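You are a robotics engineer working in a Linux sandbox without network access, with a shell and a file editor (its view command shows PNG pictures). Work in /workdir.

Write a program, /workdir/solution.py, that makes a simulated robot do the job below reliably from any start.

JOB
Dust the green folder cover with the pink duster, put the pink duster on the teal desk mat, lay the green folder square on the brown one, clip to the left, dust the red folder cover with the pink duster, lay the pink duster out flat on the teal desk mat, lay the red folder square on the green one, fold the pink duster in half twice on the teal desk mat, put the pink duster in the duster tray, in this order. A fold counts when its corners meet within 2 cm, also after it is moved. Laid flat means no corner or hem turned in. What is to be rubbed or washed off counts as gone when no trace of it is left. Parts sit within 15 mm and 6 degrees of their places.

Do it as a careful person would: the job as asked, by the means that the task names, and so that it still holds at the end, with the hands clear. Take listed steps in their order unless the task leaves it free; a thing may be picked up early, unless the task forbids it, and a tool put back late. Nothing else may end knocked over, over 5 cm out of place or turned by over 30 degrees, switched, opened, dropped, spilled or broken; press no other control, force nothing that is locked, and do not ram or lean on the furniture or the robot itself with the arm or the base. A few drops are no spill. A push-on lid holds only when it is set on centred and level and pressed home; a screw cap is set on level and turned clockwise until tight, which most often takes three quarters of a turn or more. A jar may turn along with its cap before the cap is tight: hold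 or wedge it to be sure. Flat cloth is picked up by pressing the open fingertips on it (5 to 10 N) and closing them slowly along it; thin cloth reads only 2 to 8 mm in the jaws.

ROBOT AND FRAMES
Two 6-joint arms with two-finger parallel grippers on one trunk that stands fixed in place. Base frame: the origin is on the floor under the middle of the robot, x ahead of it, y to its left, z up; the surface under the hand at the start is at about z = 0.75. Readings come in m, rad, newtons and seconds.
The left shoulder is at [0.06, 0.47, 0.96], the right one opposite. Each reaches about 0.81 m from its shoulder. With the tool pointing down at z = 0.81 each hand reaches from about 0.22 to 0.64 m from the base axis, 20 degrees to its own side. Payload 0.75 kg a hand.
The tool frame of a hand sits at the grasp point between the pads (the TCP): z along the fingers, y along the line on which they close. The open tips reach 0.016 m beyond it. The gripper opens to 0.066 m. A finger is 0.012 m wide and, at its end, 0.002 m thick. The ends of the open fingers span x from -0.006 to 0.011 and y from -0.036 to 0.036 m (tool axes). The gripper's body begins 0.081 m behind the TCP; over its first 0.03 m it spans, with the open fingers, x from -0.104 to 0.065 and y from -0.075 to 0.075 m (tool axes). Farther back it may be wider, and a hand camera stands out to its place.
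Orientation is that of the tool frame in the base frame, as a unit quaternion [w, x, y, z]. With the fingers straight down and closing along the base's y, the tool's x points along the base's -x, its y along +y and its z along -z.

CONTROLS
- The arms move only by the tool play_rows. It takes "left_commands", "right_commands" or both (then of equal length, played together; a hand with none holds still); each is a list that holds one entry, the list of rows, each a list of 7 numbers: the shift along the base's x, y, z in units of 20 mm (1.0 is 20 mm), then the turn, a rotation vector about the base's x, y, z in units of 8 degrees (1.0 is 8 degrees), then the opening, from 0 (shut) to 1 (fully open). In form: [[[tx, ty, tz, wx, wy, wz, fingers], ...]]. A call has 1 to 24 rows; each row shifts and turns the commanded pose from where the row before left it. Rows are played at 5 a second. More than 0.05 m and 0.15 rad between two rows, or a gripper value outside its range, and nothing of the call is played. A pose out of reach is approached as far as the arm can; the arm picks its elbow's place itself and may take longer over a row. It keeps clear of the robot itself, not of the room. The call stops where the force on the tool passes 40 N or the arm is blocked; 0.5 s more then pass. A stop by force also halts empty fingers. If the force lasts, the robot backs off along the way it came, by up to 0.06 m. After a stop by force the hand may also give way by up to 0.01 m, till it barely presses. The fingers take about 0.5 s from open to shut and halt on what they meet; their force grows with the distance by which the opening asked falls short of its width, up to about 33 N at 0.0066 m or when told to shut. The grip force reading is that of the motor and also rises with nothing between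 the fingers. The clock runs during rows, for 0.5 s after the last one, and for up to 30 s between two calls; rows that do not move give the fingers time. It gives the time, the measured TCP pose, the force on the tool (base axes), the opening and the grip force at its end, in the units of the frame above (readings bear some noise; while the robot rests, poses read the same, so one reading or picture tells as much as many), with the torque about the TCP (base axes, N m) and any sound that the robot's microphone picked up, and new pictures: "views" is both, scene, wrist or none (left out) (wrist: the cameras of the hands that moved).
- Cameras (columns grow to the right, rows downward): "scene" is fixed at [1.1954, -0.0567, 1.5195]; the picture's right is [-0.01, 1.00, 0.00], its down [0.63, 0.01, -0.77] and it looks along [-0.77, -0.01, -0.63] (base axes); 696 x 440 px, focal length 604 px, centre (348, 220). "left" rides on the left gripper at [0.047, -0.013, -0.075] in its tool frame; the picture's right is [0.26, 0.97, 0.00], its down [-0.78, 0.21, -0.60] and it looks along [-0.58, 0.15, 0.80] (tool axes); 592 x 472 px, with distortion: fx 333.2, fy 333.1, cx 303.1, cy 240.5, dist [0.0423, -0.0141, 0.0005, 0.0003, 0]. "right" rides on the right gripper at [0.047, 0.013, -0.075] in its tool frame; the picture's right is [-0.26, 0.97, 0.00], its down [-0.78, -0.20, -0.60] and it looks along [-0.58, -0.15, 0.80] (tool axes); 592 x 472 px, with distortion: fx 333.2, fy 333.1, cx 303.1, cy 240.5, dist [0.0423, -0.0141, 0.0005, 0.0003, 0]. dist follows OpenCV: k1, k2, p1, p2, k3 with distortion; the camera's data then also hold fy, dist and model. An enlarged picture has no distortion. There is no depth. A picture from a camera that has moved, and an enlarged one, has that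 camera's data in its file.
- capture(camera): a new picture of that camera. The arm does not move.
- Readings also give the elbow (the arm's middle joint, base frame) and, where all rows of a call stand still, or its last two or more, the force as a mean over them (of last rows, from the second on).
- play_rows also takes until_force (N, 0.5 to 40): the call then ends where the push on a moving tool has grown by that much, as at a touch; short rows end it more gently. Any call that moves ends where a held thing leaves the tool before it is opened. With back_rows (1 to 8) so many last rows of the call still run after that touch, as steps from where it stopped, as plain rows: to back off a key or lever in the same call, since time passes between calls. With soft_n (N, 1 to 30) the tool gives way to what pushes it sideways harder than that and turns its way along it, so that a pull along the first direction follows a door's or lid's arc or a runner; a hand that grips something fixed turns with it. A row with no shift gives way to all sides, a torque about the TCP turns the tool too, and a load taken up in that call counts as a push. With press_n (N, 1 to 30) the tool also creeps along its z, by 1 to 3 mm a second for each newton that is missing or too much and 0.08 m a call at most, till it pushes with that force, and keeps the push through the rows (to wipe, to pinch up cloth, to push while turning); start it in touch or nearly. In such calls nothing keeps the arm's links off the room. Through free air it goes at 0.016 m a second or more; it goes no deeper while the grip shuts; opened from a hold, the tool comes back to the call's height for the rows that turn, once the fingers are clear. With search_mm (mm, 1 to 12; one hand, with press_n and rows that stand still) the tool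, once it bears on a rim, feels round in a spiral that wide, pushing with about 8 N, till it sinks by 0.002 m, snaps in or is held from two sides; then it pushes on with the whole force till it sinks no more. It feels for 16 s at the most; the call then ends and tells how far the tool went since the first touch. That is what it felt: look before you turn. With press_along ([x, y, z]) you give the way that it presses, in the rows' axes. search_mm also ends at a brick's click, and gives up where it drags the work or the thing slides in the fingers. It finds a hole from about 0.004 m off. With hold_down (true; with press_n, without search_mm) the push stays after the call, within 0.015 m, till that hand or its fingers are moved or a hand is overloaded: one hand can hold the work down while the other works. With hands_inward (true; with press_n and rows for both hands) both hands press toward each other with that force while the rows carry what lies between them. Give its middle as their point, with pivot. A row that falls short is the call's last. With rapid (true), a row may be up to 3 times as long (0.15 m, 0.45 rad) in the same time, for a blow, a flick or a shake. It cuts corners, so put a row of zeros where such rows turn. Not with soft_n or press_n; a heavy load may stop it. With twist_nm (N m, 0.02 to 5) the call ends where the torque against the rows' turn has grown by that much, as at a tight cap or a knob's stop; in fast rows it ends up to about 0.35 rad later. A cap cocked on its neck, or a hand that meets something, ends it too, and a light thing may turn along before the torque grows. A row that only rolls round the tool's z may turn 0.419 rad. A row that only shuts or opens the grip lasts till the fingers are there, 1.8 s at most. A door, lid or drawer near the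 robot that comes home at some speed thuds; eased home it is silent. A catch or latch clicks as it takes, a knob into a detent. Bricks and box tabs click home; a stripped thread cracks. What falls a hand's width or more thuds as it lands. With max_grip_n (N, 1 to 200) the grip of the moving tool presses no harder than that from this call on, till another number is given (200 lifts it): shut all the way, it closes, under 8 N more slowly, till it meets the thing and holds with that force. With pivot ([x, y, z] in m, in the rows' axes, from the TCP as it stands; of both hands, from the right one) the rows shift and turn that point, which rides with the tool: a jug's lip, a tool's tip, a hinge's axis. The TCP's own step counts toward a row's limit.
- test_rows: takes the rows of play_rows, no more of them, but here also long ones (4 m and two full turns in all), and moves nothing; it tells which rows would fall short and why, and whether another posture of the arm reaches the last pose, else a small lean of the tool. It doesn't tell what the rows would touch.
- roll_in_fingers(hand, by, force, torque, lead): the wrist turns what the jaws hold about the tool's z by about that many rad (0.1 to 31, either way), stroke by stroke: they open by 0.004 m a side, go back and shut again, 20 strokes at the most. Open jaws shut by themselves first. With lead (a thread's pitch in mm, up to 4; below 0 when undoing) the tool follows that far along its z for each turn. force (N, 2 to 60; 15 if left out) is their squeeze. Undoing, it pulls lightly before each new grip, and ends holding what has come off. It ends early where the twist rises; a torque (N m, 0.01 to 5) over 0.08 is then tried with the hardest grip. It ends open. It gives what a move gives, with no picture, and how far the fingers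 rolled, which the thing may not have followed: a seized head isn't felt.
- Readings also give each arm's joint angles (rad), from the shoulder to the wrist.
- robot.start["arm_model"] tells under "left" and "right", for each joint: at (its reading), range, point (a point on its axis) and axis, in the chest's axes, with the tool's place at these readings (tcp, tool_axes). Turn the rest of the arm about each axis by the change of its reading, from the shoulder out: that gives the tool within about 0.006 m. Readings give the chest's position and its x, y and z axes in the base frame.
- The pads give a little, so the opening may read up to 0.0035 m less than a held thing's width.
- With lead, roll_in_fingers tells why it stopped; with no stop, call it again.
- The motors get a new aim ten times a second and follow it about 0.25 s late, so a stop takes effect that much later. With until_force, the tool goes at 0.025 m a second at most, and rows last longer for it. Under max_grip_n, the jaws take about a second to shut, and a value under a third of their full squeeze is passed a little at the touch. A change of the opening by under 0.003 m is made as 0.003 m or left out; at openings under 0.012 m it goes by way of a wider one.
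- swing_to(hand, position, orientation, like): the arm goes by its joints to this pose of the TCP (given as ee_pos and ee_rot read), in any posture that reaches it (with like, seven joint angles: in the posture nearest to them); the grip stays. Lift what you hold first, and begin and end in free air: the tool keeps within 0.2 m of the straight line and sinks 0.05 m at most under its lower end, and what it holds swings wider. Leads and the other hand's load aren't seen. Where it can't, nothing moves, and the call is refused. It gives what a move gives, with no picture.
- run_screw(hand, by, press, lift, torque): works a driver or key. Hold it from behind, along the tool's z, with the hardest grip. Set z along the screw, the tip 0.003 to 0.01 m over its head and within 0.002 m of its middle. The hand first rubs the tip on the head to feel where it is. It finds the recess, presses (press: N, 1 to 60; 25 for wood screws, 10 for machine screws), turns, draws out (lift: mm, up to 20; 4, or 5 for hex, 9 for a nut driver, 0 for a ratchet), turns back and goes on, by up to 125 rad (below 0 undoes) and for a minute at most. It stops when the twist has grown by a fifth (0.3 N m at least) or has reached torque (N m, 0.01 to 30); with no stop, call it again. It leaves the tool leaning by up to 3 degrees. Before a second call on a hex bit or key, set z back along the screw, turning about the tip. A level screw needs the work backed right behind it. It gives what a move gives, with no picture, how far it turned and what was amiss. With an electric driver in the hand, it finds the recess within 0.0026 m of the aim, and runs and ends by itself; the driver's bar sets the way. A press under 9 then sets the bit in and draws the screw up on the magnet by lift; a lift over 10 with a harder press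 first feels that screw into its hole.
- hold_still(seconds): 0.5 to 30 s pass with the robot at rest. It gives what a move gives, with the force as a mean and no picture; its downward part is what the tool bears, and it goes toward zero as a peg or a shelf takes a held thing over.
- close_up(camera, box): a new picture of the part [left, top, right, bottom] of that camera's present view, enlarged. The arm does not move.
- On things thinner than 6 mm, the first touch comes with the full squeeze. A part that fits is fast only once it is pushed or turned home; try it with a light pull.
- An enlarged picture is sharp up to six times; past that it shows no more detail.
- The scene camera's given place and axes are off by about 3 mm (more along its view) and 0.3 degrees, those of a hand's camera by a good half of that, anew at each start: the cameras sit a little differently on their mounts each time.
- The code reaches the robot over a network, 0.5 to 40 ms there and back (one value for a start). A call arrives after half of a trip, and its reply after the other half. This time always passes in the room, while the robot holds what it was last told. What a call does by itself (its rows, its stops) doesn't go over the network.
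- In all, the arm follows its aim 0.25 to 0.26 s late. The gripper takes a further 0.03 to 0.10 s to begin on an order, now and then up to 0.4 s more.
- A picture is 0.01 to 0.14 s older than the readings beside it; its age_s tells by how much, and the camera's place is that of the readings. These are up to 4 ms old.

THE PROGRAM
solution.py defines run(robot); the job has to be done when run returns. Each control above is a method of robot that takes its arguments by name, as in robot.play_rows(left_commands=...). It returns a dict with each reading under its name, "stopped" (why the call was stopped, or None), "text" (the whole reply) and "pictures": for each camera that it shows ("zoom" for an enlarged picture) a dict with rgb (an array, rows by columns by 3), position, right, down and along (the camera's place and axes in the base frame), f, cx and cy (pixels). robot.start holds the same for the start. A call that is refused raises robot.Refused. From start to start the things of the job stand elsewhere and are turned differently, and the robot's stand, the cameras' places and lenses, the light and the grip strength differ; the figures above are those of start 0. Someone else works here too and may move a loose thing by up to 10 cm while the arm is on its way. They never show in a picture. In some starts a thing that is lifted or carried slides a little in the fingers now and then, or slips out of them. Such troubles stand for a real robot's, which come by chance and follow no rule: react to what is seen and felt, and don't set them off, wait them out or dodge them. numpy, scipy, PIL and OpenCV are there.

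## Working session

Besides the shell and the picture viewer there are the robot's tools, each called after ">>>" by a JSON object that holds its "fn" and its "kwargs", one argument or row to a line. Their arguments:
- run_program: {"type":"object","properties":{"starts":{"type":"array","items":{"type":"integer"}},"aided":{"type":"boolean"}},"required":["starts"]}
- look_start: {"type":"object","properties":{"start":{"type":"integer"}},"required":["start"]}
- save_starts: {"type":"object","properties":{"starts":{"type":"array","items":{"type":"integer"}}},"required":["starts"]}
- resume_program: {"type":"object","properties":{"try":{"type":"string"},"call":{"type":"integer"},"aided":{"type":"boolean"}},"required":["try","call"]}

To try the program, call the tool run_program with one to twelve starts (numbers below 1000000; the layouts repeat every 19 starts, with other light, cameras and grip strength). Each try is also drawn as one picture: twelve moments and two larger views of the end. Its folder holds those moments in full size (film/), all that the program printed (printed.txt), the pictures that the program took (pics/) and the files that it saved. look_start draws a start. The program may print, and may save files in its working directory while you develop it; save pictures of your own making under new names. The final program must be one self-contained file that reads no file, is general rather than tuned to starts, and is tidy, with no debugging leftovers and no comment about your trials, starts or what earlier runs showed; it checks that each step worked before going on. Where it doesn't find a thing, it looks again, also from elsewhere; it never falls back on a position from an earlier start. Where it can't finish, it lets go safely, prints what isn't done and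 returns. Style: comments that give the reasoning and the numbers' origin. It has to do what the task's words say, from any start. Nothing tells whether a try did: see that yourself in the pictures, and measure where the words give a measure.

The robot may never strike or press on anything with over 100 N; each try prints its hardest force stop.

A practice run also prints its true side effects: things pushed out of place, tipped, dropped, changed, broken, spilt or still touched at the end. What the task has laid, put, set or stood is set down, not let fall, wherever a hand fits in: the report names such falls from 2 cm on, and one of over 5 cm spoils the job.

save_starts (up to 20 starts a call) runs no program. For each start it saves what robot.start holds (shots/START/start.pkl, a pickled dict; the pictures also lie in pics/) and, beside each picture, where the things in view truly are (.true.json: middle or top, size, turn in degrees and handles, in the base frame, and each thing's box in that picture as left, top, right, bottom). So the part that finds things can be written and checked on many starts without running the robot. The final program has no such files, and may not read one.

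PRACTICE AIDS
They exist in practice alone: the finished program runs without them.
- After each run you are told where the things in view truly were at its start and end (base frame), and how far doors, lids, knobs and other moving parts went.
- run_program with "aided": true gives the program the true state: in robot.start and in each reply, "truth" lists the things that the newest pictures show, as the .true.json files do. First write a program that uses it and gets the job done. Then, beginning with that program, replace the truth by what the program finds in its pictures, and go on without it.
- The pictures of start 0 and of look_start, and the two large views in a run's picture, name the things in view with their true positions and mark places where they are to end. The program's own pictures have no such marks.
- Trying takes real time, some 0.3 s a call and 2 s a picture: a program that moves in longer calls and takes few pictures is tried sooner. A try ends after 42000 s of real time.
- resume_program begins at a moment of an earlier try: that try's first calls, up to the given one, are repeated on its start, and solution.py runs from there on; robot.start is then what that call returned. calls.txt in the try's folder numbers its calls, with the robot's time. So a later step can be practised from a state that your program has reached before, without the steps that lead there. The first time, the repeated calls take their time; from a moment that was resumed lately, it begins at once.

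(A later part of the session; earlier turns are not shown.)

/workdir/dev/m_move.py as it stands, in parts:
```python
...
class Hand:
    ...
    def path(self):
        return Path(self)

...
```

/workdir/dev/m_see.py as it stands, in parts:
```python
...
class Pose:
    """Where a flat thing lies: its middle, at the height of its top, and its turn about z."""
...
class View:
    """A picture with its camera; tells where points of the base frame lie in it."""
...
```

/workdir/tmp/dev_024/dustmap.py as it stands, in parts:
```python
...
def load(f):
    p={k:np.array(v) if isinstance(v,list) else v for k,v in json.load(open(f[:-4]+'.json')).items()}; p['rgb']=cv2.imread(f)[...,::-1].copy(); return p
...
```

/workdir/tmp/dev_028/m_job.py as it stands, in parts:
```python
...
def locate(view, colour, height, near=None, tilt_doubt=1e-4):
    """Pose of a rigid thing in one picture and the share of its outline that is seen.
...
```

>>> {"fn": "run_program", "kwargs": {
  "starts": [10020,10021,10022,10023,10024,10025,10026,10027,10028,10029,10030,10031],
  "aided": false
}}

```text
start 10020: the program ran to its end; ended at 707 s after 470 calls; force stops 0; side effects: none; picture: runs/028_start10020/film.png
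truly, at the start (base frame, m): pink duster middle [0.48, -0.085, 0.759], its own corners [[0.346, 0.06, 0.758], [0.345, -0.232, 0.757], [0.614, -0.231, 0.757], [0.614, 0.047, 0.757]], 98% lying open; green folder cover middle [0.454, 0.238, 0.812], turned to -0.0 degrees (shut 0.0, open 182.0); teal desk mat top [0.48, -0.085, 0.754], turned -90.0 degrees; green folder middle [0.458, 0.252, 0.806], turned -89.0 degrees; red folder cover middle [0.454, 0.266, 0.798], turned to -0.0 degrees (shut 0.0, open 182.0); red folder middle [0.458, 0.28, 0.792], turned -90.0 degrees; teal desk mat middle [0.48, -0.085, 0.752], turned -90.0 degrees; duster tray middle [0.458, 0.264, 0.767], turned -90.0 degrees; stationery drawer middle [0.414, 0.0, 0.637], slid to 0.0 (shut 0.0, open 0.27)
truly, at the end (base frame, m): pink duster middle [0.423, 0.242, 0.767], its own corners [[0.364, 0.172, 0.767], [0.365, 0.172, 0.757], [0.361, 0.179, 0.76], [0.371, 0.174, 0.789]], 26% lying open; green folder cover middle [0.483, -0.445, 0.791], turned to -0.0 degrees (shut 0.0, open 182.0); teal desk mat top [0.48, -0.086, 0.754], turned -90.0 degrees; green folder middle [0.488, -0.431, 0.785], turned -90.0 degrees; red folder cover middle [0.482, -0.449, 0.805], turned to -0.0 degrees (shut 0.0, open 182.0); red folder middle [0.487, -0.435, 0.799], turned -92.0 degrees; dust tray top [0.456, 0.276, 0.754], turned -92.0 degrees; duster tray middle [0.456, 0.276, 0.767], turned -92.0 degrees; teal desk mat middle [0.48, -0.086, 0.752], turned -90.0 degrees; brown folder middle [0.48, -0.425, 0.771], turned -89.0 degrees
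truly, parts that move: green folder cover turns from 0 (shut) to 182 (open) degrees: -0 at the start, -0 to -0 on the way, -0 at the end; red folder cover turns from 0 (shut) to 182 (open) degrees: -0 at the start, -0 to -0 on the way, -0 at the end; stationery drawer slides from 0 (shut) to 270 (open) mm: 0 at the start, 0 to 0 on the way, 0 at the end; brown folder cover turns from 0 (shut) to 182 (open) degrees: -0 at the start, -0 to -0 on the way, -0 at the end; grey folder cover turns from 0 (shut) to 182 (open) degrees: -0 at the start, -0 to -0 on the way, -0 at the end; cleaning drawer slides from 0 (shut) to 270 (open) mm: 0 at the start, 0 to 0 on the way, 0 at the end; black-spined folder cover turns from 0 (shut) to 182 (open) degrees: -0 at the start, -0 to -0 on the way, -0 at the end
Done.

start 10021: the program ran to its end; ended at 570 s after 371 calls; force stops 0; side effects: none; picture: runs/028_start10021/film.png
truly, at the start (base frame, m): pink duster middle [0.497, -0.086, 0.759], its own corners [[0.362, 0.058, 0.758], [0.364, -0.234, 0.757], [0.633, -0.23, 0.757], [0.63, 0.048, 0.757]], 98% lying open; green folder cover middle [0.435, 0.213, 0.812], turned to -0.0 degrees (shut 0.0, open 182.0); teal desk mat top [0.497, -0.086, 0.754], turned -90.0 degrees; green folder middle [0.439, 0.227, 0.806], turned -86.0 degrees; red folder cover middle [0.434, 0.241, 0.798], turned to -0.0 degrees (shut 0.0, open 182.0); red folder middle [0.438, 0.255, 0.792], turned -87.0 degrees; teal desk mat middle [0.497, -0.086, 0.752], turned -90.0 degrees; duster tray middle [0.438, 0.239, 0.767], turned -87.0 degrees
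truly, at the end (base frame, m): pink duster middle [0.408, 0.206, 0.766], its own corners [[0.353, 0.134, 0.771], [0.344, 0.134, 0.764], [0.343, 0.136, 0.758], [0.353, 0.142, 0.779]], 25% lying open; green folder cover middle [0.476, -0.441, 0.791], turned to -0.0 degrees (shut 0.0, open 182.0); teal desk mat top [0.497, -0.086, 0.754], turned -90.0 degrees; green folder middle [0.481, -0.428, 0.785], turned -91.0 degrees; red folder cover middle [0.474, -0.444, 0.805], turned to -0.0 degrees (shut 0.0, open 182.0); red folder middle [0.478, -0.431, 0.799], turned -91.0 degrees; dust tray top [0.439, 0.243, 0.754], turned -88.0 degrees; duster tray middle [0.439, 0.243, 0.767], turned -88.0 degrees
truly, parts that move: green folder cover turns from 0 (shut) to 182 (open) degrees: -0 at the start, -0 to 1.5 on the way, -0 at the end; red folder cover turns from 0 (shut) to 182 (open) degrees: -0 at the start, -0 to 0.7 on the way, -0 at the end; brown folder cover turns from 0 (shut) to 182 (open) degrees: -0 at the start, -0 to -0 on the way, -0 at the end; grey folder cover turns from 0 (shut) to 182 (open) degrees: -0 at the start, -0 to -0 on the way, -0 at the end
Done.

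start 10022: the program ran to its end; ended at 596 s after 399 calls; force stops 0; side effects: none; picture: runs/028_start10022/film.png
truly, at the start (base frame, m): pink duster middle [0.449, -0.194, 0.759], its own corners [[0.31, -0.054, 0.758], [0.319, -0.345, 0.757], [0.588, -0.335, 0.757], [0.578, -0.057, 0.757]], 98% lying open; green folder cover middle [0.447, 0.15, 0.812], turned to -0.0 degrees (shut 0.0, open 182.0); teal desk mat top [0.449, -0.194, 0.754], turned -88.0 degrees; green folder middle [0.451, 0.164, 0.806], turned -85.0 degrees; red folder cover middle [0.445, 0.178, 0.798], turned to -0.0 degrees (shut 0.0, open 182.0); red folder middle [0.448, 0.192, 0.792], turned -86.0 degrees; teal desk mat middle [0.449, -0.194, 0.752], turned -88.0 degrees; index card middle [0.66, 0.22, 0.751], turned -87.0 degrees
truly, at the end (base frame, m): pink duster middle [0.402, 0.145, 0.767], its own corners [[0.342, 0.072, 0.773], [0.341, 0.074, 0.762], [0.339, 0.075, 0.757], [0.34, 0.083, 0.778]], 26% lying open; teal desk mat top [0.449, -0.194, 0.754], turned -88.0 degrees; green folder middle [0.428, -0.529, 0.785], turned -89.0 degrees; red folder cover middle [0.424, -0.545, 0.805], turned to -0.0 degrees (shut 0.0, open 182.0); red folder middle [0.429, -0.532, 0.799], turned -89.0 degrees; dust tray top [0.449, 0.182, 0.754], turned -88.0 degrees; teal desk mat middle [0.449, -0.194, 0.752], turned -88.0 degrees; duster tray middle [0.449, 0.182, 0.767], turned -88.0 degrees
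truly, parts that move: green folder cover turns from 0 (shut) to 182 (open) degrees: -0 at the start, -0 to 1.2 on the way, -0 at the end; red folder cover turns from 0 (shut) to 182 (open) degrees: -0 at the start, -0 to 1.7 on the way, -0 at the end; brown folder cover turns from 0 (shut) to 182 (open) degrees: -0 at the start, -0 to -0 on the way, -0 at the end; grey folder cover turns from 0 (shut) to 182 (open) degrees: -0 at the start, -0 to -0 on the way, -0 at the end
Done.

start 10023: the program ran to its end; ended at 559 s after 354 calls; force stops 0; side effects: none; picture: runs/028_start10023/film.png
truly, at the start (base frame, m): pink duster middle [0.444, -0.244, 0.759], its own corners [[0.304, -0.104, 0.758], [0.316, -0.396, 0.757], [0.585, -0.383, 0.757], [0.572, -0.105, 0.757]], 99% lying open; green folder cover middle [0.381, 0.088, 0.812], turned to -0.0 degrees (shut 0.0, open 182.0); teal desk mat top [0.444, -0.243, 0.754], turned -88.0 degrees; green folder middle [0.385, 0.102, 0.806], turned -89.0 degrees; red folder cover middle [0.381, 0.116, 0.798], turned to -0.0 degrees (shut 0.0, open 182.0); red folder middle [0.385, 0.13, 0.792], turned -90.0 degrees; dust tray top [0.385, 0.114, 0.754], turned -90.0 degrees; duster tray middle [0.385, 0.114, 0.767], turned -90.0 degrees; teal desk mat middle [0.444, -0.243, 0.752], turned -88.0 degrees; stationery drawer middle [0.364, -0.15, 0.637], slid to 0.0 (shut 0.0, open 0.27)
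truly, at the end (base frame, m): pink duster middle [0.346, 0.09, 0.767], its own corners [[0.279, 0.023, 0.77], [0.281, 0.024, 0.762], [0.277, 0.026, 0.757], [0.283, 0.032, 0.777]], 25% lying open; green folder cover middle [0.428, -0.586, 0.791], turned to -0.0 degrees (shut 0.0, open 182.0); teal desk mat top [0.444, -0.243, 0.754], turned -88.0 degrees; green folder middle [0.433, -0.573, 0.785], turned -91.0 degrees; red folder cover middle [0.43, -0.584, 0.805], turned to -0.0 degrees (shut 0.0, open 182.0); red folder middle [0.435, -0.571, 0.799], turned -91.0 degrees; dust tray top [0.385, 0.125, 0.754], turned -93.0 degrees; duster tray middle [0.385, 0.125, 0.767], turned -93.0 degrees; teal desk mat middle [0.444, -0.243, 0.752], turned -88.0 degrees
truly, parts that move: green folder cover turns from 0 (shut) to 182 (open) degrees: -0 at the start, -0 to 1.4 on the way, -0 at the end; red folder cover turns from 0 (shut) to 182 (open) degrees: -0 at the start, -0 to 0.7 on the way, -0 at the end; stationery drawer slides from 0 (shut) to 270 (open) mm: 0 at the start, 0 to 0 on the way, 0 at the end; brown folder cover turns from 0 (shut) to 182 (open) degrees: -0 at the start, -0 to -0 on the way, -0 at the end; grey folder cover turns from 0 (shut) to 182 (open) degrees: -0 at the start, -0 to -0 on the way, -0 at the end; black-spined folder cover turns from 0 (shut) to 182 (open) degrees: -0 at the start, -0 to -0 on the way, -0 at the end
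Done.

start 10024: the program ran to its end; ended at 826 s after 537 calls; force stops 0; side effects: none; picture: runs/028_start10024/film.png
truly, at the start (base frame, m): pink duster middle [0.48, -0.085, 0.759], its own corners [[0.346, 0.06, 0.758], [0.345, -0.232, 0.757], [0.614, -0.231, 0.757], [0.614, 0.047, 0.757]], 98% lying open; green folder cover middle [0.499, 0.243, 0.812], turned to -0.0 degrees (shut 0.0, open 182.0); teal desk mat top [0.48, -0.085, 0.754], turned -90.0 degrees; green folder middle [0.504, 0.257, 0.806], turned -90.0 degrees; red folder cover middle [0.499, 0.271, 0.798], turned to -0.0 degrees (shut 0.0, open 182.0); red folder middle [0.504, 0.285, 0.792], turned -91.0 degrees; teal desk mat middle [0.48, -0.085, 0.752], turned -90.0 degrees; duster tray middle [0.504, 0.269, 0.767], turned -91.0 degrees
truly, at the end (base frame, m): pink duster middle [0.464, 0.231, 0.767], its own corners [[0.402, 0.162, 0.761], [0.395, 0.167, 0.757], [0.392, 0.176, 0.759], [0.443, 0.164, 0.802]], 27% lying open; green folder cover middle [0.473, -0.438, 0.791], turned to -0.0 degrees (shut 0.0, open 182.0); teal desk mat top [0.479, -0.09, 0.754], turned -89.0 degrees; green folder middle [0.478, -0.424, 0.785], turned -89.0 degrees; red folder cover middle [0.474, -0.439, 0.805], turned to -0.0 degrees (shut 0.0, open 182.0); red folder middle [0.478, -0.426, 0.799], turned -90.0 degrees; dust tray top [0.504, 0.266, 0.754], turned -92.0 degrees; teal desk mat middle [0.479, -0.09, 0.752], turned -89.0 degrees; duster tray middle [0.504, 0.266, 0.767], turned -92.0 degrees
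truly, parts that move: green folder cover turns from 0 (shut) to 182 (open) degrees: -0 at the start, -0 to -0 on the way, -0 at the end; red folder cover turns from 0 (shut) to 182 (open) degrees: -0 at the start, -0 to 0.9 on the way, -0 at the end; stationery drawer slides from 0 (shut) to 270 (open) mm: 0 at the start, 0 to 0 on the way, 0 at the end; brown folder cover turns from 0 (shut) to 182 (open) degrees: -0 at the start, -0 to -0 on the way, -0 at the end; grey folder cover turns from 0 (shut) to 182 (open) degrees: -0 at the start, -0 to -0 on the way, -0 at the end
The duster is working loose, and is taken anew.
The duster is working loose, and is taken anew.
Done.

start 10025: the program ran to its end; ended at 695 s after 481 calls; force stops 0; side effects: none; picture: runs/028_start10025/film.png
truly, at the start (base frame, m): pink duster middle [0.484, -0.095, 0.759], its own corners [[0.355, 0.055, 0.758], [0.344, -0.237, 0.757], [0.613, -0.245, 0.757], [0.622, 0.033, 0.757]], 99% lying open; green folder cover middle [0.477, 0.244, 0.812], turned to -0.0 degrees (shut 0.0, open 182.0); teal desk mat top [0.484, -0.095, 0.754], turned -92.0 degrees; green folder middle [0.481, 0.257, 0.806], turned -88.0 degrees; red folder cover middle [0.476, 0.272, 0.798], turned to -0.0 degrees (shut 0.0, open 182.0); red folder middle [0.481, 0.285, 0.792], turned -89.0 degrees; teal desk mat middle [0.484, -0.095, 0.752], turned -92.0 degrees; duster tray middle [0.481, 0.27, 0.767], turned -89.0 degrees
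truly, at the end (base frame, m): pink duster middle [0.43, 0.246, 0.767], its own corners [[0.364, 0.172, 0.764], [0.361, 0.182, 0.757], [0.358, 0.199, 0.757], [0.374, 0.171, 0.773]], 26% lying open; green folder cover middle [0.481, -0.442, 0.791], turned to -0.0 degrees (shut 0.0, open 182.0); teal desk mat top [0.483, -0.1, 0.754], turned -91.0 degrees; green folder middle [0.486, -0.428, 0.785], turned -91.0 degrees; red folder cover middle [0.483, -0.444, 0.805], turned to -0.0 degrees (shut 0.0, open 182.0); red folder middle [0.489, -0.431, 0.799], turned -93.0 degrees; dust tray top [0.476, 0.274, 0.754], turned -92.0 degrees; duster tray middle [0.476, 0.274, 0.767], turned -92.0 degrees; teal desk mat middle [0.483, -0.1, 0.752], turned -91.0 degrees; brown folder middle [0.48, -0.425, 0.771], turned -89.0 degrees
truly, parts that move: green folder cover turns from 0 (shut) to 182 (open) degrees: -0 at the start, -0 to -0 on the way, -0 at the end; red folder cover turns from 0 (shut) to 182 (open) degrees: -0 at the start, -0 to 0.7 on the way, -0 at the end; brown folder cover turns from 0 (shut) to 182 (open) degrees: -0 at the start, -0 to -0 on the way, -0 at the end; grey folder cover turns from 0 (shut) to 182 (open) degrees: -0 at the start, -0 to -0 on the way, -0 at the end; black-spined folder cover turns from 0 (shut) to 182 (open) degrees: -0 at the start, -0 to -0 on the way, -0 at the end
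Done.

start 10026: the program ran to its end; ended at 333 s after 226 calls; force stops 3, the hardest at 40 N; side effects: none; picture: runs/028_start10026/film.png
truly, at the start (base frame, m): pink duster middle [0.556, -0.089, 0.759], its own corners [[0.417, 0.052, 0.758], [0.425, -0.24, 0.757], [0.694, -0.231, 0.757], [0.685, 0.047, 0.757]], 98% lying open; green folder cover middle [0.494, 0.242, 0.812], turned to -0.0 degrees (shut 0.0, open 182.0); teal desk mat top [0.556, -0.089, 0.754], turned -88.0 degrees; green folder middle [0.499, 0.256, 0.806], turned -90.0 degrees; red folder cover middle [0.494, 0.27, 0.798], turned to -0.0 degrees (shut 0.0, open 182.0); red folder middle [0.499, 0.284, 0.792], turned -91.0 degrees; teal desk mat middle [0.556, -0.089, 0.752], turned -88.0 degrees; duster tray middle [0.499, 0.268, 0.767], turned -91.0 degrees; stationery drawer middle [0.464, 0.0, 0.637], slid to 0.0 (shut 0.0, open 0.27)
truly, at the end (base frame, m): pink duster middle [0.562, -0.097, 0.757], its own corners [[0.427, 0.052, 0.757], [0.425, -0.24, 0.757], [0.693, -0.246, 0.757], [0.69, 0.05, 0.757]], 100% lying open; green folder cover middle [0.58, 0.209, 0.812], turned to -0.0 degrees (shut 0.0, open 182.0); teal desk mat top [0.556, -0.089, 0.754], turned -88.0 degrees; green folder middle [0.582, 0.223, 0.806], turned -80.0 degrees; red folder cover middle [0.555, 0.273, 0.798], turned to -0.0 degrees (shut 0.0, open 182.0); red folder middle [0.557, 0.288, 0.792], turned -79.0 degrees
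truly, parts that move: green folder cover turns from 0 (shut) to 182 (open) degrees: -0 at the start, -0 to -0 on the way, -0 at the end; red folder cover turns from 0 (shut) to 182 (open) degrees: -0 at the start, -0 to -0 on the way, -0 at the end; stationery drawer slides from 0 (shut) to 270 (open) mm: 0 at the start, 0 to 0 on the way, 0 at the end; brown folder cover turns from 0 (shut) to 182 (open) degrees: -0 at the start, -0 to -0 on the way, -0 at the end; grey folder cover turns from 0 (shut) to 182 (open) degrees: -0 at the start, -0 to -0 on the way, -0 at the end
Could not lay the green folder on the brown one: stopped in row 3 (right hand): the force on the tool passed its limit at 40 N (the readings are from after the stop); the commanded pose is now the measured one
Could not lay the green folder on the brown one: stopped in row 3 (right hand): the force on the tool passed its limit at 40 N (the readings are from after the stop); the commanded pose is now the measured one
Could not lay the green folder on the brown one: stopped in row 3 (right hand): the force on the tool passed its limit at 40 N (the readings are from after the stop); the commanded pose is now the measured one
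Not done: lay the green folder on the brown one; dust the red cover; lay the duster out flat; lay the red folder on the green one; put the tray back in its place; fold the duster twice; put the duster in the tray; leave the stack square.

start 10027: the program ran to its end; ended at 565 s after 383 calls; force stops 0; side effects: none; picture: runs/028_start10027/film.png
truly, at the start (base frame, m): pink duster middle [0.43, -0.185, 0.759], its own corners [[0.296, -0.04, 0.758], [0.295, -0.332, 0.757], [0.564, -0.33, 0.757], [0.564, -0.052, 0.757]], 98% lying open; green folder cover middle [0.397, 0.154, 0.812], turned to -0.0 degrees (shut 0.0, open 182.0); teal desk mat top [0.43, -0.185, 0.754], turned -90.0 degrees; green folder middle [0.402, 0.167, 0.806], turned -90.0 degrees; red folder cover middle [0.398, 0.182, 0.798], turned to -0.0 degrees (shut 0.0, open 182.0); red folder middle [0.402, 0.195, 0.792], turned -91.0 degrees; teal desk mat middle [0.43, -0.185, 0.752], turned -90.0 degrees; duster tray middle [0.402, 0.18, 0.767], turned -91.0 degrees; index card middle [0.66, 0.22, 0.751], turned -87.0 degrees
truly, at the end (base frame, m): pink duster middle [0.359, 0.15, 0.767], its own corners [[0.306, 0.081, 0.757], [0.299, 0.086, 0.757], [0.291, 0.092, 0.759], [0.295, 0.081, 0.776]], 26% lying open; green folder cover middle [0.42, -0.542, 0.791], turned to -0.0 degrees (shut 0.0, open 182.0); teal desk mat top [0.43, -0.185, 0.754], turned -90.0 degrees; green folder middle [0.425, -0.529, 0.785], turned -90.0 degrees; red folder cover middle [0.417, -0.545, 0.805], turned to -0.0 degrees (shut 0.0, open 182.0); red folder middle [0.421, -0.532, 0.799], turned -89.0 degrees; dust tray top [0.403, 0.183, 0.754], turned -93.0 degrees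; duster tray middle [0.403, 0.183, 0.767], turned -93.0 degrees; teal desk mat middle [0.43, -0.185, 0.752], turned -90.0 degrees
truly, parts that move: green folder cover turns from 0 (shut) to 182 (open) degrees: -0 at the start, -0 to 1.2 on the way, -0 at the end; red folder cover turns from 0 (shut) to 182 (open) degrees: -0 at the start, -0 to -0 on the way, -0 at the end; brown folder cover turns from 0 (shut) to 182 (open) degrees: -0 at the start, -0 to -0 on the way, -0 at the end; grey folder cover turns from 0 (shut) to 182 (open) degrees: -0 at the start, -0 to -0 on the way, -0 at the end; stationery drawer slides from 0 (shut) to 270 (open) mm: 0 at the start, 0 to 0 on the way, 0 at the end
Done.

start 10028: the program ran to its end; ended at 607 s after 415 calls; force stops 0; side effects: none; picture: runs/028_start10028/film.png
truly, at the start (base frame, m): pink duster middle [0.48, -0.135, 0.759], its own corners [[0.346, 0.01, 0.758], [0.345, -0.282, 0.757], [0.614, -0.28, 0.757], [0.614, -0.002, 0.757]], 98% lying open; green folder cover middle [0.435, 0.212, 0.812], turned to -0.0 degrees (shut 0.0, open 182.0); teal desk mat top [0.48, -0.135, 0.754], turned -90.0 degrees; green folder middle [0.439, 0.226, 0.806], turned -88.0 degrees; red folder cover middle [0.434, 0.24, 0.798], turned to -0.0 degrees (shut 0.0, open 182.0); red folder middle [0.438, 0.254, 0.792], turned -89.0 degrees; teal desk mat middle [0.48, -0.135, 0.752], turned -90.0 degrees; duster tray middle [0.439, 0.238, 0.767], turned -89.0 degrees
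truly, at the end (base frame, m): pink duster middle [0.405, 0.212, 0.767], its own corners [[0.347, 0.141, 0.768], [0.343, 0.141, 0.761], [0.338, 0.148, 0.759], [0.35, 0.144, 0.778]], 26% lying open; green folder cover middle [0.473, -0.489, 0.791], turned to -0.0 degrees (shut 0.0, open 182.0); teal desk mat top [0.48, -0.135, 0.754], turned -90.0 degrees; green folder middle [0.477, -0.475, 0.785], turned -89.0 degrees; red folder cover middle [0.473, -0.494, 0.805], turned to -0.0 degrees (shut 0.0, open 182.0); red folder middle [0.477, -0.48, 0.799], turned -89.0 degrees; dust tray top [0.441, 0.246, 0.754], turned -91.0 degrees; duster tray middle [0.441, 0.246, 0.767], turned -91.0 degrees; teal desk mat middle [0.48, -0.135, 0.752], turned -90.0 degrees
truly, parts that move: green folder cover turns from 0 (shut) to 182 (open) degrees: -0 at the start, -0 to 1.5 on the way, -0 at the end; red folder cover turns from 0 (shut) to 182 (open) degrees: -0 at the start, -0 to 1.3 on the way, -0 at the end; brown folder cover turns from 0 (shut) to 182 (open) degrees: -0 at the start, -0 to -0 on the way, -0 at the end; grey folder cover turns from 0 (shut) to 182 (open) degrees: -0 at the start, -0 to -0 on the way, -0 at the end
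Done.

start 10029: the program ran to its end; ended at 670 s after 486 calls; force stops 0; side effects: none; picture: runs/028_start10029/film.png
truly, at the start (base frame, m): pink duster middle [0.479, -0.088, 0.759], its own corners [[0.344, 0.056, 0.758], [0.346, -0.236, 0.757], [0.615, -0.231, 0.757], [0.612, 0.047, 0.757]], 100% lying open; green folder cover middle [0.419, 0.259, 0.812], turned to -0.0 degrees (shut 0.0, open 182.0); teal desk mat top [0.479, -0.087, 0.754], turned -89.0 degrees; green folder middle [0.424, 0.273, 0.806], turned -89.0 degrees; red folder cover middle [0.419, 0.287, 0.798], turned to -0.0 degrees (shut 0.0, open 182.0); red folder middle [0.424, 0.301, 0.792], turned -90.0 degrees; duster tray middle [0.424, 0.285, 0.767], turned -90.0 degrees; teal desk mat middle [0.479, -0.087, 0.752], turned -89.0 degrees
truly, at the end (base frame, m): pink duster middle [0.473, -0.095, 0.76], its own corners [[0.363, 0.055, 0.757], [0.347, -0.239, 0.76], [0.611, -0.22, 0.757], [0.547, 0.05, 0.757]], 85% lying open; green folder cover middle [0.422, -0.443, 0.791], turned to -0.0 degrees (shut 0.0, open 182.0); teal desk mat top [0.479, -0.088, 0.754], turned -89.0 degrees; green folder middle [0.426, -0.429, 0.785], turned -89.0 degrees; red folder cover middle [0.584, 0.218, 0.798], turned to -0.0 degrees (shut 0.0, open 182.0); red folder middle [0.586, 0.233, 0.792], turned -80.0 degrees; brown folder middle [0.43, -0.423, 0.771], turned -89.0 degrees; brown folder cover middle [0.426, -0.437, 0.777], turned to -0.0 degrees (shut 0.0, open 182.0); grey folder middle [0.43, -0.425, 0.757], turned -90.0 degrees; teal desk mat middle [0.479, -0.088, 0.752], turned -89.0 degrees
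truly, parts that move: green folder cover turns from 0 (shut) to 182 (open) degrees: -0 at the start, -0 to 1.5 on the way, -0 at the end; red folder cover turns from 0 (shut) to 182 (open) degrees: -0 at the start, -0 to 19.4 on the way, -0 at the end; brown folder cover turns from 0 (shut) to 182 (open) degrees: -0 at the start, -0 to -0 on the way, -0 at the end; grey folder cover turns from 0 (shut) to 182 (open) degrees: -0 at the start, -0 to -0 on the way, -0 at the end
Could not lay the red folder on the green one: the red folder is not in the jaws
Could not lay the red folder on the green one: the red folder is not in the jaws
Could not lay the red folder on the green one: the red folder is not in the jaws
Not done: lay the red folder on the green one; put the tray back in its place; fold the duster twice; put the duster in the tray; leave the stack square.

start 10030: the program ran to its end; ended at 748 s after 478 calls; force stops 0; side effects: none; picture: runs/028_start10030/film.png
truly, at the start (base frame, m): pink duster middle [0.502, -0.092, 0.759], its own corners [[0.37, 0.055, 0.758], [0.365, -0.237, 0.757], [0.634, -0.239, 0.757], [0.638, 0.039, 0.757]], 98% lying open; green folder cover middle [0.486, 0.248, 0.812], turned to -0.0 degrees (shut 0.0, open 182.0); teal desk mat top [0.502, -0.092, 0.754], turned -91.0 degrees; green folder middle [0.491, 0.262, 0.806], turned -90.0 degrees; red folder cover middle [0.487, 0.276, 0.798], turned to -0.0 degrees (shut 0.0, open 182.0); red folder middle [0.492, 0.29, 0.792], turned -91.0 degrees; duster tray middle [0.491, 0.274, 0.767], turned -91.0 degrees; teal desk mat middle [0.502, -0.092, 0.752], turned -91.0 degrees; stationery drawer middle [0.414, 0.0, 0.637], slid to 0.0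 (shut 0.0, open 0.27)
truly, at the end (base frame, m): pink duster middle [0.501, -0.1, 0.759], its own corners [[0.375, 0.056, 0.757], [0.362, -0.239, 0.757], [0.628, -0.249, 0.757], [0.608, 0.007, 0.757]], 95% lying open; green folder cover middle [0.472, -0.44, 0.791], turned to -0.0 degrees (shut 0.0, open 182.0); teal desk mat top [0.502, -0.092, 0.754], turned -91.0 degrees; green folder middle [0.477, -0.426, 0.785], turned -89.0 degrees; red folder cover middle [0.546, 0.147, 0.798], turned to -0.0 degrees (shut 0.0, open 182.0); red folder middle [0.555, 0.158, 0.792], turned -113.0 degrees
truly, parts that move: green folder cover turns from 0 (shut) to 182 (open) degrees: -0 at the start, -0 to 1 on the way, -0 at the end; red folder cover turns from 0 (shut) to 182 (open) degrees: -0 at the start, -0 to -0 on the way, -0 at the end; stationery drawer slides from 0 (shut) to 270 (open) mm: 0 at the start, 0 to 0 on the way, 0 at the end; brown folder cover turns from 0 (shut) to 182 (open) degrees: -0 at the start, -0 to -0 on the way, -0 at the end; grey folder cover turns from 0 (shut) to 182 (open) degrees: -0 at the start, -0 to -0 on the way, -0 at the end
Could not lay the duster out flat: the duster does not lie flat
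Could not lay the duster out flat: the duster does not lie flat
Could not lay the duster out flat: the duster does not lie flat
Not done: lay the duster out flat; lay the red folder on the green one; put the tray back in its place; fold the duster twice; put the duster in the tray; leave the stack square.

start 10031: the program ran to its end; ended at 778 s after 497 calls; force stops 0; side effects: none; picture: runs/028_start10031/film.png
truly, at the start (base frame, m): pink duster middle [0.51, -0.088, 0.759], its own corners [[0.374, 0.055, 0.758], [0.378, -0.237, 0.757], [0.647, -0.231, 0.757], [0.642, 0.047, 0.757]], 100% lying open; green folder cover middle [0.455, 0.257, 0.812], turned to -0.0 degrees (shut 0.0, open 182.0); teal desk mat top [0.511, -0.088, 0.754], turned -89.0 degrees; green folder middle [0.459, 0.27, 0.806], turned -87.0 degrees; red folder cover middle [0.454, 0.285, 0.798], turned to -0.0 degrees (shut 0.0, open 182.0); red folder middle [0.458, 0.298, 0.792], turned -88.0 degrees; teal desk mat middle [0.511, -0.088, 0.752], turned -89.0 degrees; stationery drawer middle [0.414, 0.0, 0.637], slid to 0.0 (shut 0.0, open 0.27)
truly, at the end (base frame, m): pink duster middle [0.44, 0.245, 0.767], its own corners [[0.391, 0.171, 0.779], [0.391, 0.165, 0.762], [0.386, 0.169, 0.762], [0.399, 0.172, 0.785]], 26% lying open; green folder cover middle [0.476, -0.439, 0.791], turned to -0.0 degrees (shut 0.0, open 182.0); teal desk mat top [0.511, -0.088, 0.754], turned -89.0 degrees; green folder middle [0.481, -0.425, 0.785], turned -89.0 degrees; red folder cover middle [0.476, -0.438, 0.805], turned to -0.0 degrees (shut 0.0, open 182.0); red folder middle [0.48, -0.425, 0.799], turned -88.0 degrees; dust tray top [0.466, 0.278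, 0.754], turned -85.0 degrees; duster tray middle [0.466, 0.278, 0.767], turned -85.0 degrees; brown folder middle [0.48, -0.425, 0.771], turned -89.0 degrees
truly, parts that move: green folder cover turns from 0 (shut) to 182 (open) degrees: -0 at the start, -0 to 1.6 on the way, -0 at the end; red folder cover turns from 0 (shut) to 182 (open) degrees: -0 at the start, -0 to 1.5 on the way, -0 at the end; stationery drawer slides from 0 (shut) to 270 (open) mm: 0 at the start, 0 to 0 on the way, 0 at the end; brown folder cover turns from 0 (shut) to 182 (open) degrees: -0 at the start, -0 to -0 on the way, -0 at the end; grey folder cover turns from 0 (shut) to 182 (open) degrees: -0 at the start, -0 to -0 on the way, -0 at the end; black-spined folder cover turns from 0 (shut) to 182 (open) degrees: -0 at the start, -0 to -0 on the way, -0 at the end; yellow folder cover turns from 0 (shut) to 182 (open) degrees: -0 at the start, -0 to -0 on the way, -0 at the end
The duster is working loose, and is taken anew.
Done.
```

```bash
cd /workdir; ls runs/028_start10026 runs/028_start10026/pics | head -30; ls runs/028_start10026/pics | wc -l; head -30 runs/028_start10026/calls.txt
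```

```text
runs/028_start10026:
calls.txt
film
film.png
pics
printed.txt
solution.py

runs/028_start10026/pics:
000_left.json
000_left.png
000_right.json
000_right.png
000_scene.json
000_scene.png
002_scene.json
002_scene.png
003_zoom.json
003_zoom.png
004_zoom.json
004_zoom.png
005_scene.json
005_scene.png
006_zoom.json
006_zoom.png
007_zoom.json
007_zoom.png
008_zoom.json
008_zoom.png
009_left.json
152
1 4.0 s play_rows
2 4.0 s capture
3 4.2 s close_up
4 4.3 s close_up
5 4.3 s capture
6 4.5 s close_up
7 4.6 s close_up
8 4.7 s close_up
9 7.7 s play_rows
10 7.7 s close_up
11 9.0 s play_rows
12 10.3 s play_rows
13 11.4 s play_rows
14 20.1 s play_rows
15 21.9 s play_rows
16 23.3 s play_rows
17 26.6 s play_rows
18 26.6 s close_up
19 26.7 s close_up
20 30.7 s play_rows
21 30.7 s close_up
22 31.9 s play_rows
23 35.4 s play_rows
24 35.4 s close_up
25 38.0 s play_rows
26 38.0 s close_up
27 40.9 s play_rows
28 41.0 s close_up
29 43.6 s play_rows
30 43.6 s close_up
```

View /workdir/runs/028_start10026/film.png

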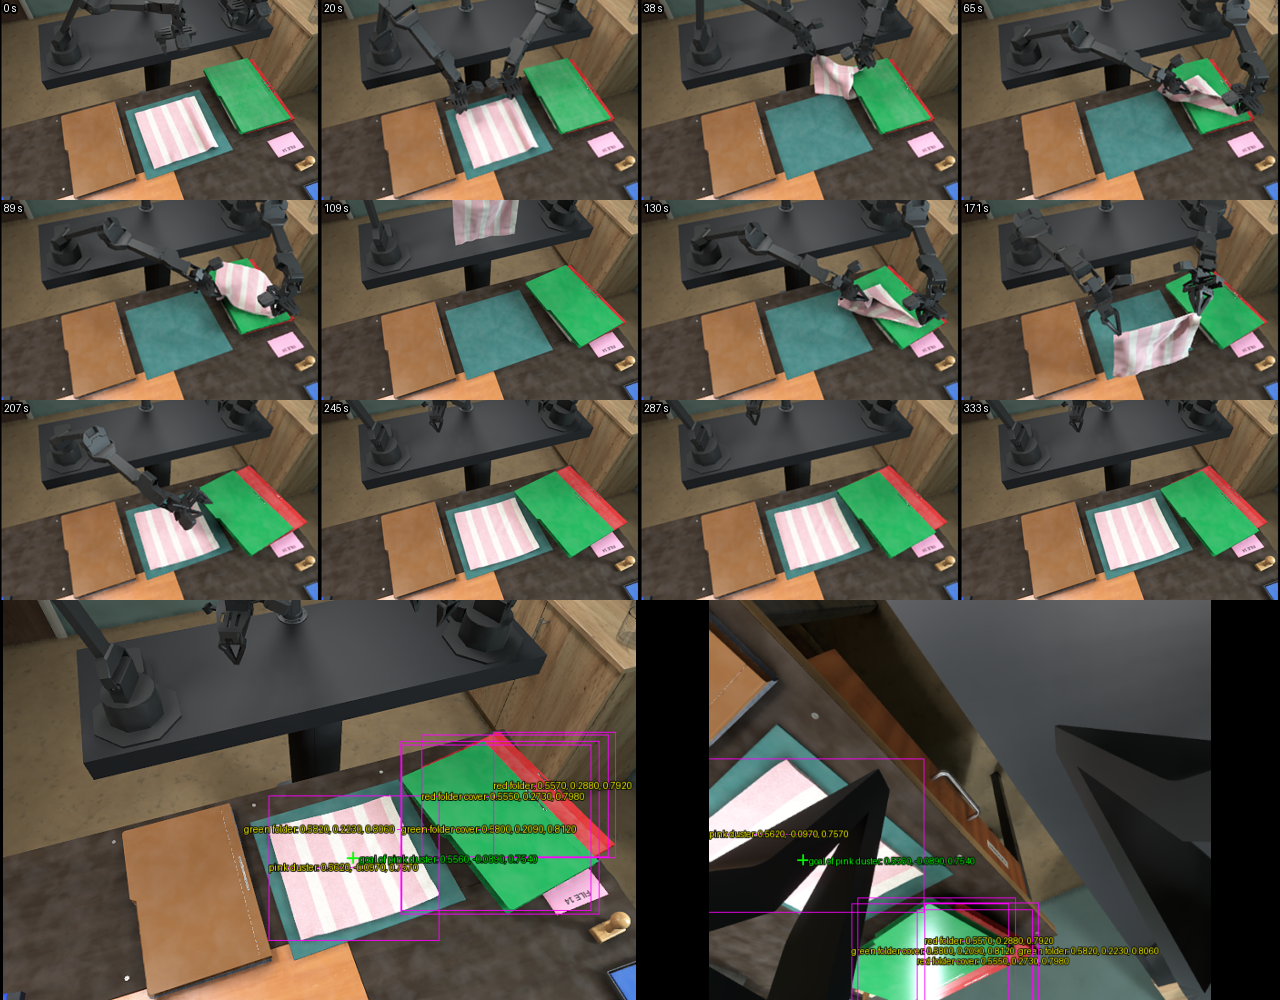

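```bash
cd /workdir && cat > tmp/track.py <<'E'
import sys,glob,json,numpy as np,cv2,re
sys.path.insert(0,'/workdir/tmp'); import final_028 as s
from multiprocessing import Pool
def view(f):
    j=json.load(open(f[:-4]+'.json')); j['rgb']=cv2.imread(f)[...,::-1].copy(); return s.View(j)
def go(a):
    d,col,x,y=a; z=s.GREEN_TOP if col=='green' else s.RED_TOP; pose=s.Pose(x,y,z,0); out=[]; last=None
    T={int(l.split()[0]):l.split()[1] for l in open(d+'/calls.txt')}
    for f in sorted(glob.glob(d+'/pics/*_zoom.png')):
        n=int(f.split('/')[-1][:3]); v=view(f)
        try: p,sh=s.locate(v,col,z,pose)
        except Exception as e: continue
        if sh>.35:
            if last is None or np.linalg.norm(p.middle-last)>.007 and sh>.8 or np.linalg.norm(p.middle-last)>.017:
                out.append(f'{n}@{T.get(n)}:({p.middle[0]*1000:.0f},{p.middle[1]*1000:.0f},{np.degrees(p.yaw):.0f})s{sh:.2f}'); last=p.middle
            if sh>.5: pose=p
    return d[-5:],col,out
if __name__=='__main__':
    A=[]
    for st,x,y in[(10026,.499,.27),(10029,.424,.287),(10030,.491,.276),(10031,.459,.284),(10024,.504,.27),(10025,.481,.27)]:
        A+=[(f'runs/028_start{st}','green',x,y-.014),(f'runs/028_start{st}','red',x,y+.014)]
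    for r in Pool(8).map(go,A): print(*r)
E
nproc; cat runs/028_start10026/pics/024_zoom.json | head -c 600; time timeout 500 python tmp/track.py
```

```text
2
{"position": [1.0116, -0.3102, 1.6954], "right": [0.307, 0.9517, 0.0], "down": [0.7822, -0.2523, -0.5696], "along": [-0.5421, 0.1749, -0.8219], "f": 1015.0, "cx": 41.6, "cy": 227.5, "age_s": 0.081}10026 green ['3@4.2:(502,255,-0)s0.51', '79@127.3:(560,260,11)s0.64', '153@233.4:(577,198,14)s0.99', '225@330.8:(588,206,10)s0.98']
10026 red ['6@4.5:(506,282,-1)s0.47']
10029 green ['3@4.3:(425,265,1)s0.53', '146@222.9:(424,227,2)s0.97']
10029 red ['6@4.7:(427,290,0)s0.43', '281@409.6:(561,292,18)s0.63', '380@538.5:(578,238,17)s0.98', '437@609.4:(587,212,13)s0.99', '470@647.5:(585,223,11)s0.99']
10030 green ['3@4.0:(494,267,-0)s0.38', '144@217.2:(490,209,-2)s0.96', '161@243.6:(490,200,-3)s0.97']
10030 red ['144@217.2:(493,277,-3)s0.39', '310@468.2:(567,182,-24)s0.37', '313@476.3:(559,162,-24)s0.94']
10031 green ['3@4.1:(459,274,3)s0.37', '209@341.9:(466,219,5)s0.95']
10031 red ['254@403.3:(459,300,2)s0.78', '399@642.1:(466,264,3)s0.83', '419@665.0:(472,223,5)s0.94']
10024 green ['3@4.0:(506,264,0)s0.50', '179@285.0:(504,198,1)s0.97']
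10024 red ['6@4.4:(508,292,-1)s0.49', '323@503.9:(528,292,-1)s0.78', '326@512.2:(508,293,-1)s0.97', '402@625.9:(505,245,1)s0.96', '422@651.0:(510,203,1)s0.97']
10025 green ['6@4.4:(481,269,2)s0.96', '126@183.0:(480,214,1)s0.95', '145@215.5:(479,203,1)s0.95']
10025 red ['6@4.4:(485,296,1)s0.43', '337@490.0:(478,260,-0)s0.95', '358@520.4:(479,229,-0)s0.95', '378@548.2:(480,219,-1)s0.94']
real	0m48.334s
user	1m33.394s
sys	0m0.633s
```

```bash
cd /workdir && python - <<'E'
import cv2,numpy as np
a=[cv2.imread(f'runs/028_start{s}/film.png')[:600] for s in(10029,10030)]
cv2.imwrite('tmp/a.png',np.vstack(a))
E
```

```text
(no output)
```

View /workdir/tmp/a.png

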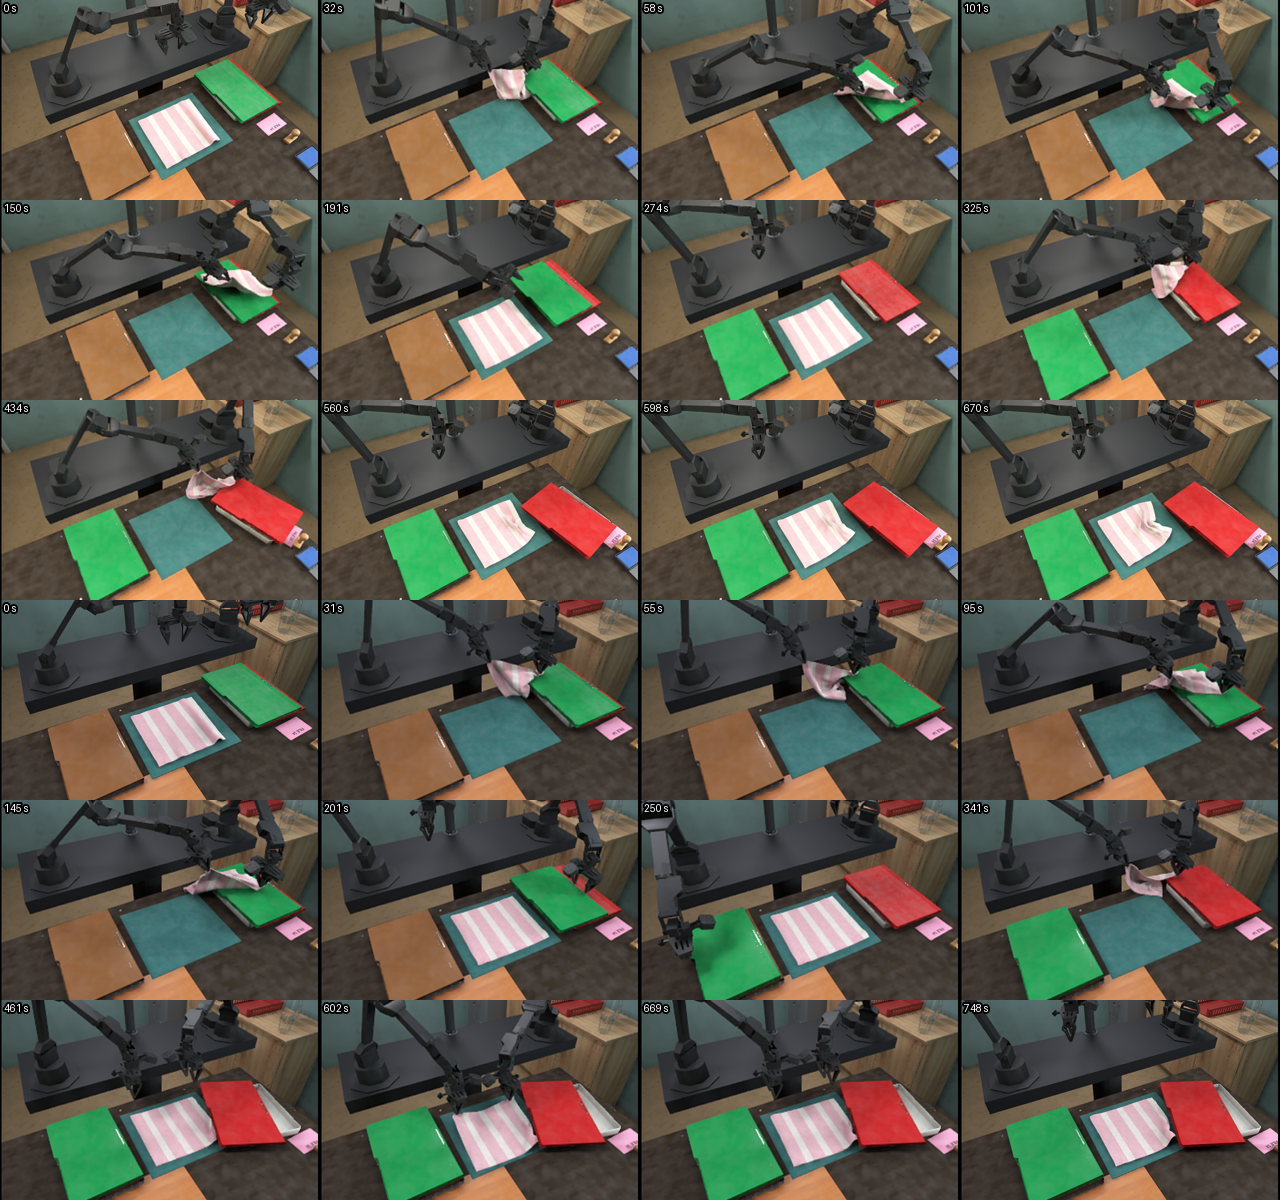

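```bash
cd /workdir && cat > tmp/zs.py <<'E'
import sys,glob,cv2,numpy as np
d,a,b=sys.argv[1],int(sys.argv[2]),int(sys.argv[3]); cols=int(sys.argv[4]) if len(sys.argv)>4 else 6; W=int(sys.argv[5]) if len(sys.argv)>5 else 330
T={int(l.split()[0]):l.split()[1] for l in open(f'runs/{d}/calls.txt')}; out=[]
for f in sorted(glob.glob(f'runs/{d}/pics/*.png')):
    n=int(f.split('/')[-1][:3])
    if a<=n<=b and ('zoom' in f or len(sys.argv)>6):
        im=cv2.imread(f); H=int(W*.72); k=min(W/im.shape[1],H/im.shape[0]); im=cv2.resize(im,None,fx=k,fy=k,interpolation=cv2.INTER_AREA); c=np.zeros((H,W,3),'u1'); c[:im.shape[0],:im.shape[1]]=im[:H,:W]
        cv2.putText(c,f'{n} {T.get(n)}',(3,16),0,.55,(0,255,255),2); out.append(c)
out+=[out[0]*0]*(-len(out)%cols); cv2.imwrite('tmp/a.png',np.vstack([np.hstack(out[i:i+cols]) for i in range(0,len(out),cols)]))
E
python tmp/zs.py 028_start10026 50 72 6 330; cp tmp/a.png tmp/b1.png; python tmp/zs.py 028_start10029 252 274 6 330; cp tmp/a.png tmp/b2.png; python tmp/zs.py 028_start10030 262 305 6 330; cp tmp/a.png tmp/b3.png; python -c "
import cv2,numpy as np
cv2.imwrite('tmp/a.png',np.vstack([cv2.imread(f'tmp/b{i}.png') for i in(1,2)]))"
```

```text
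(no output)
```

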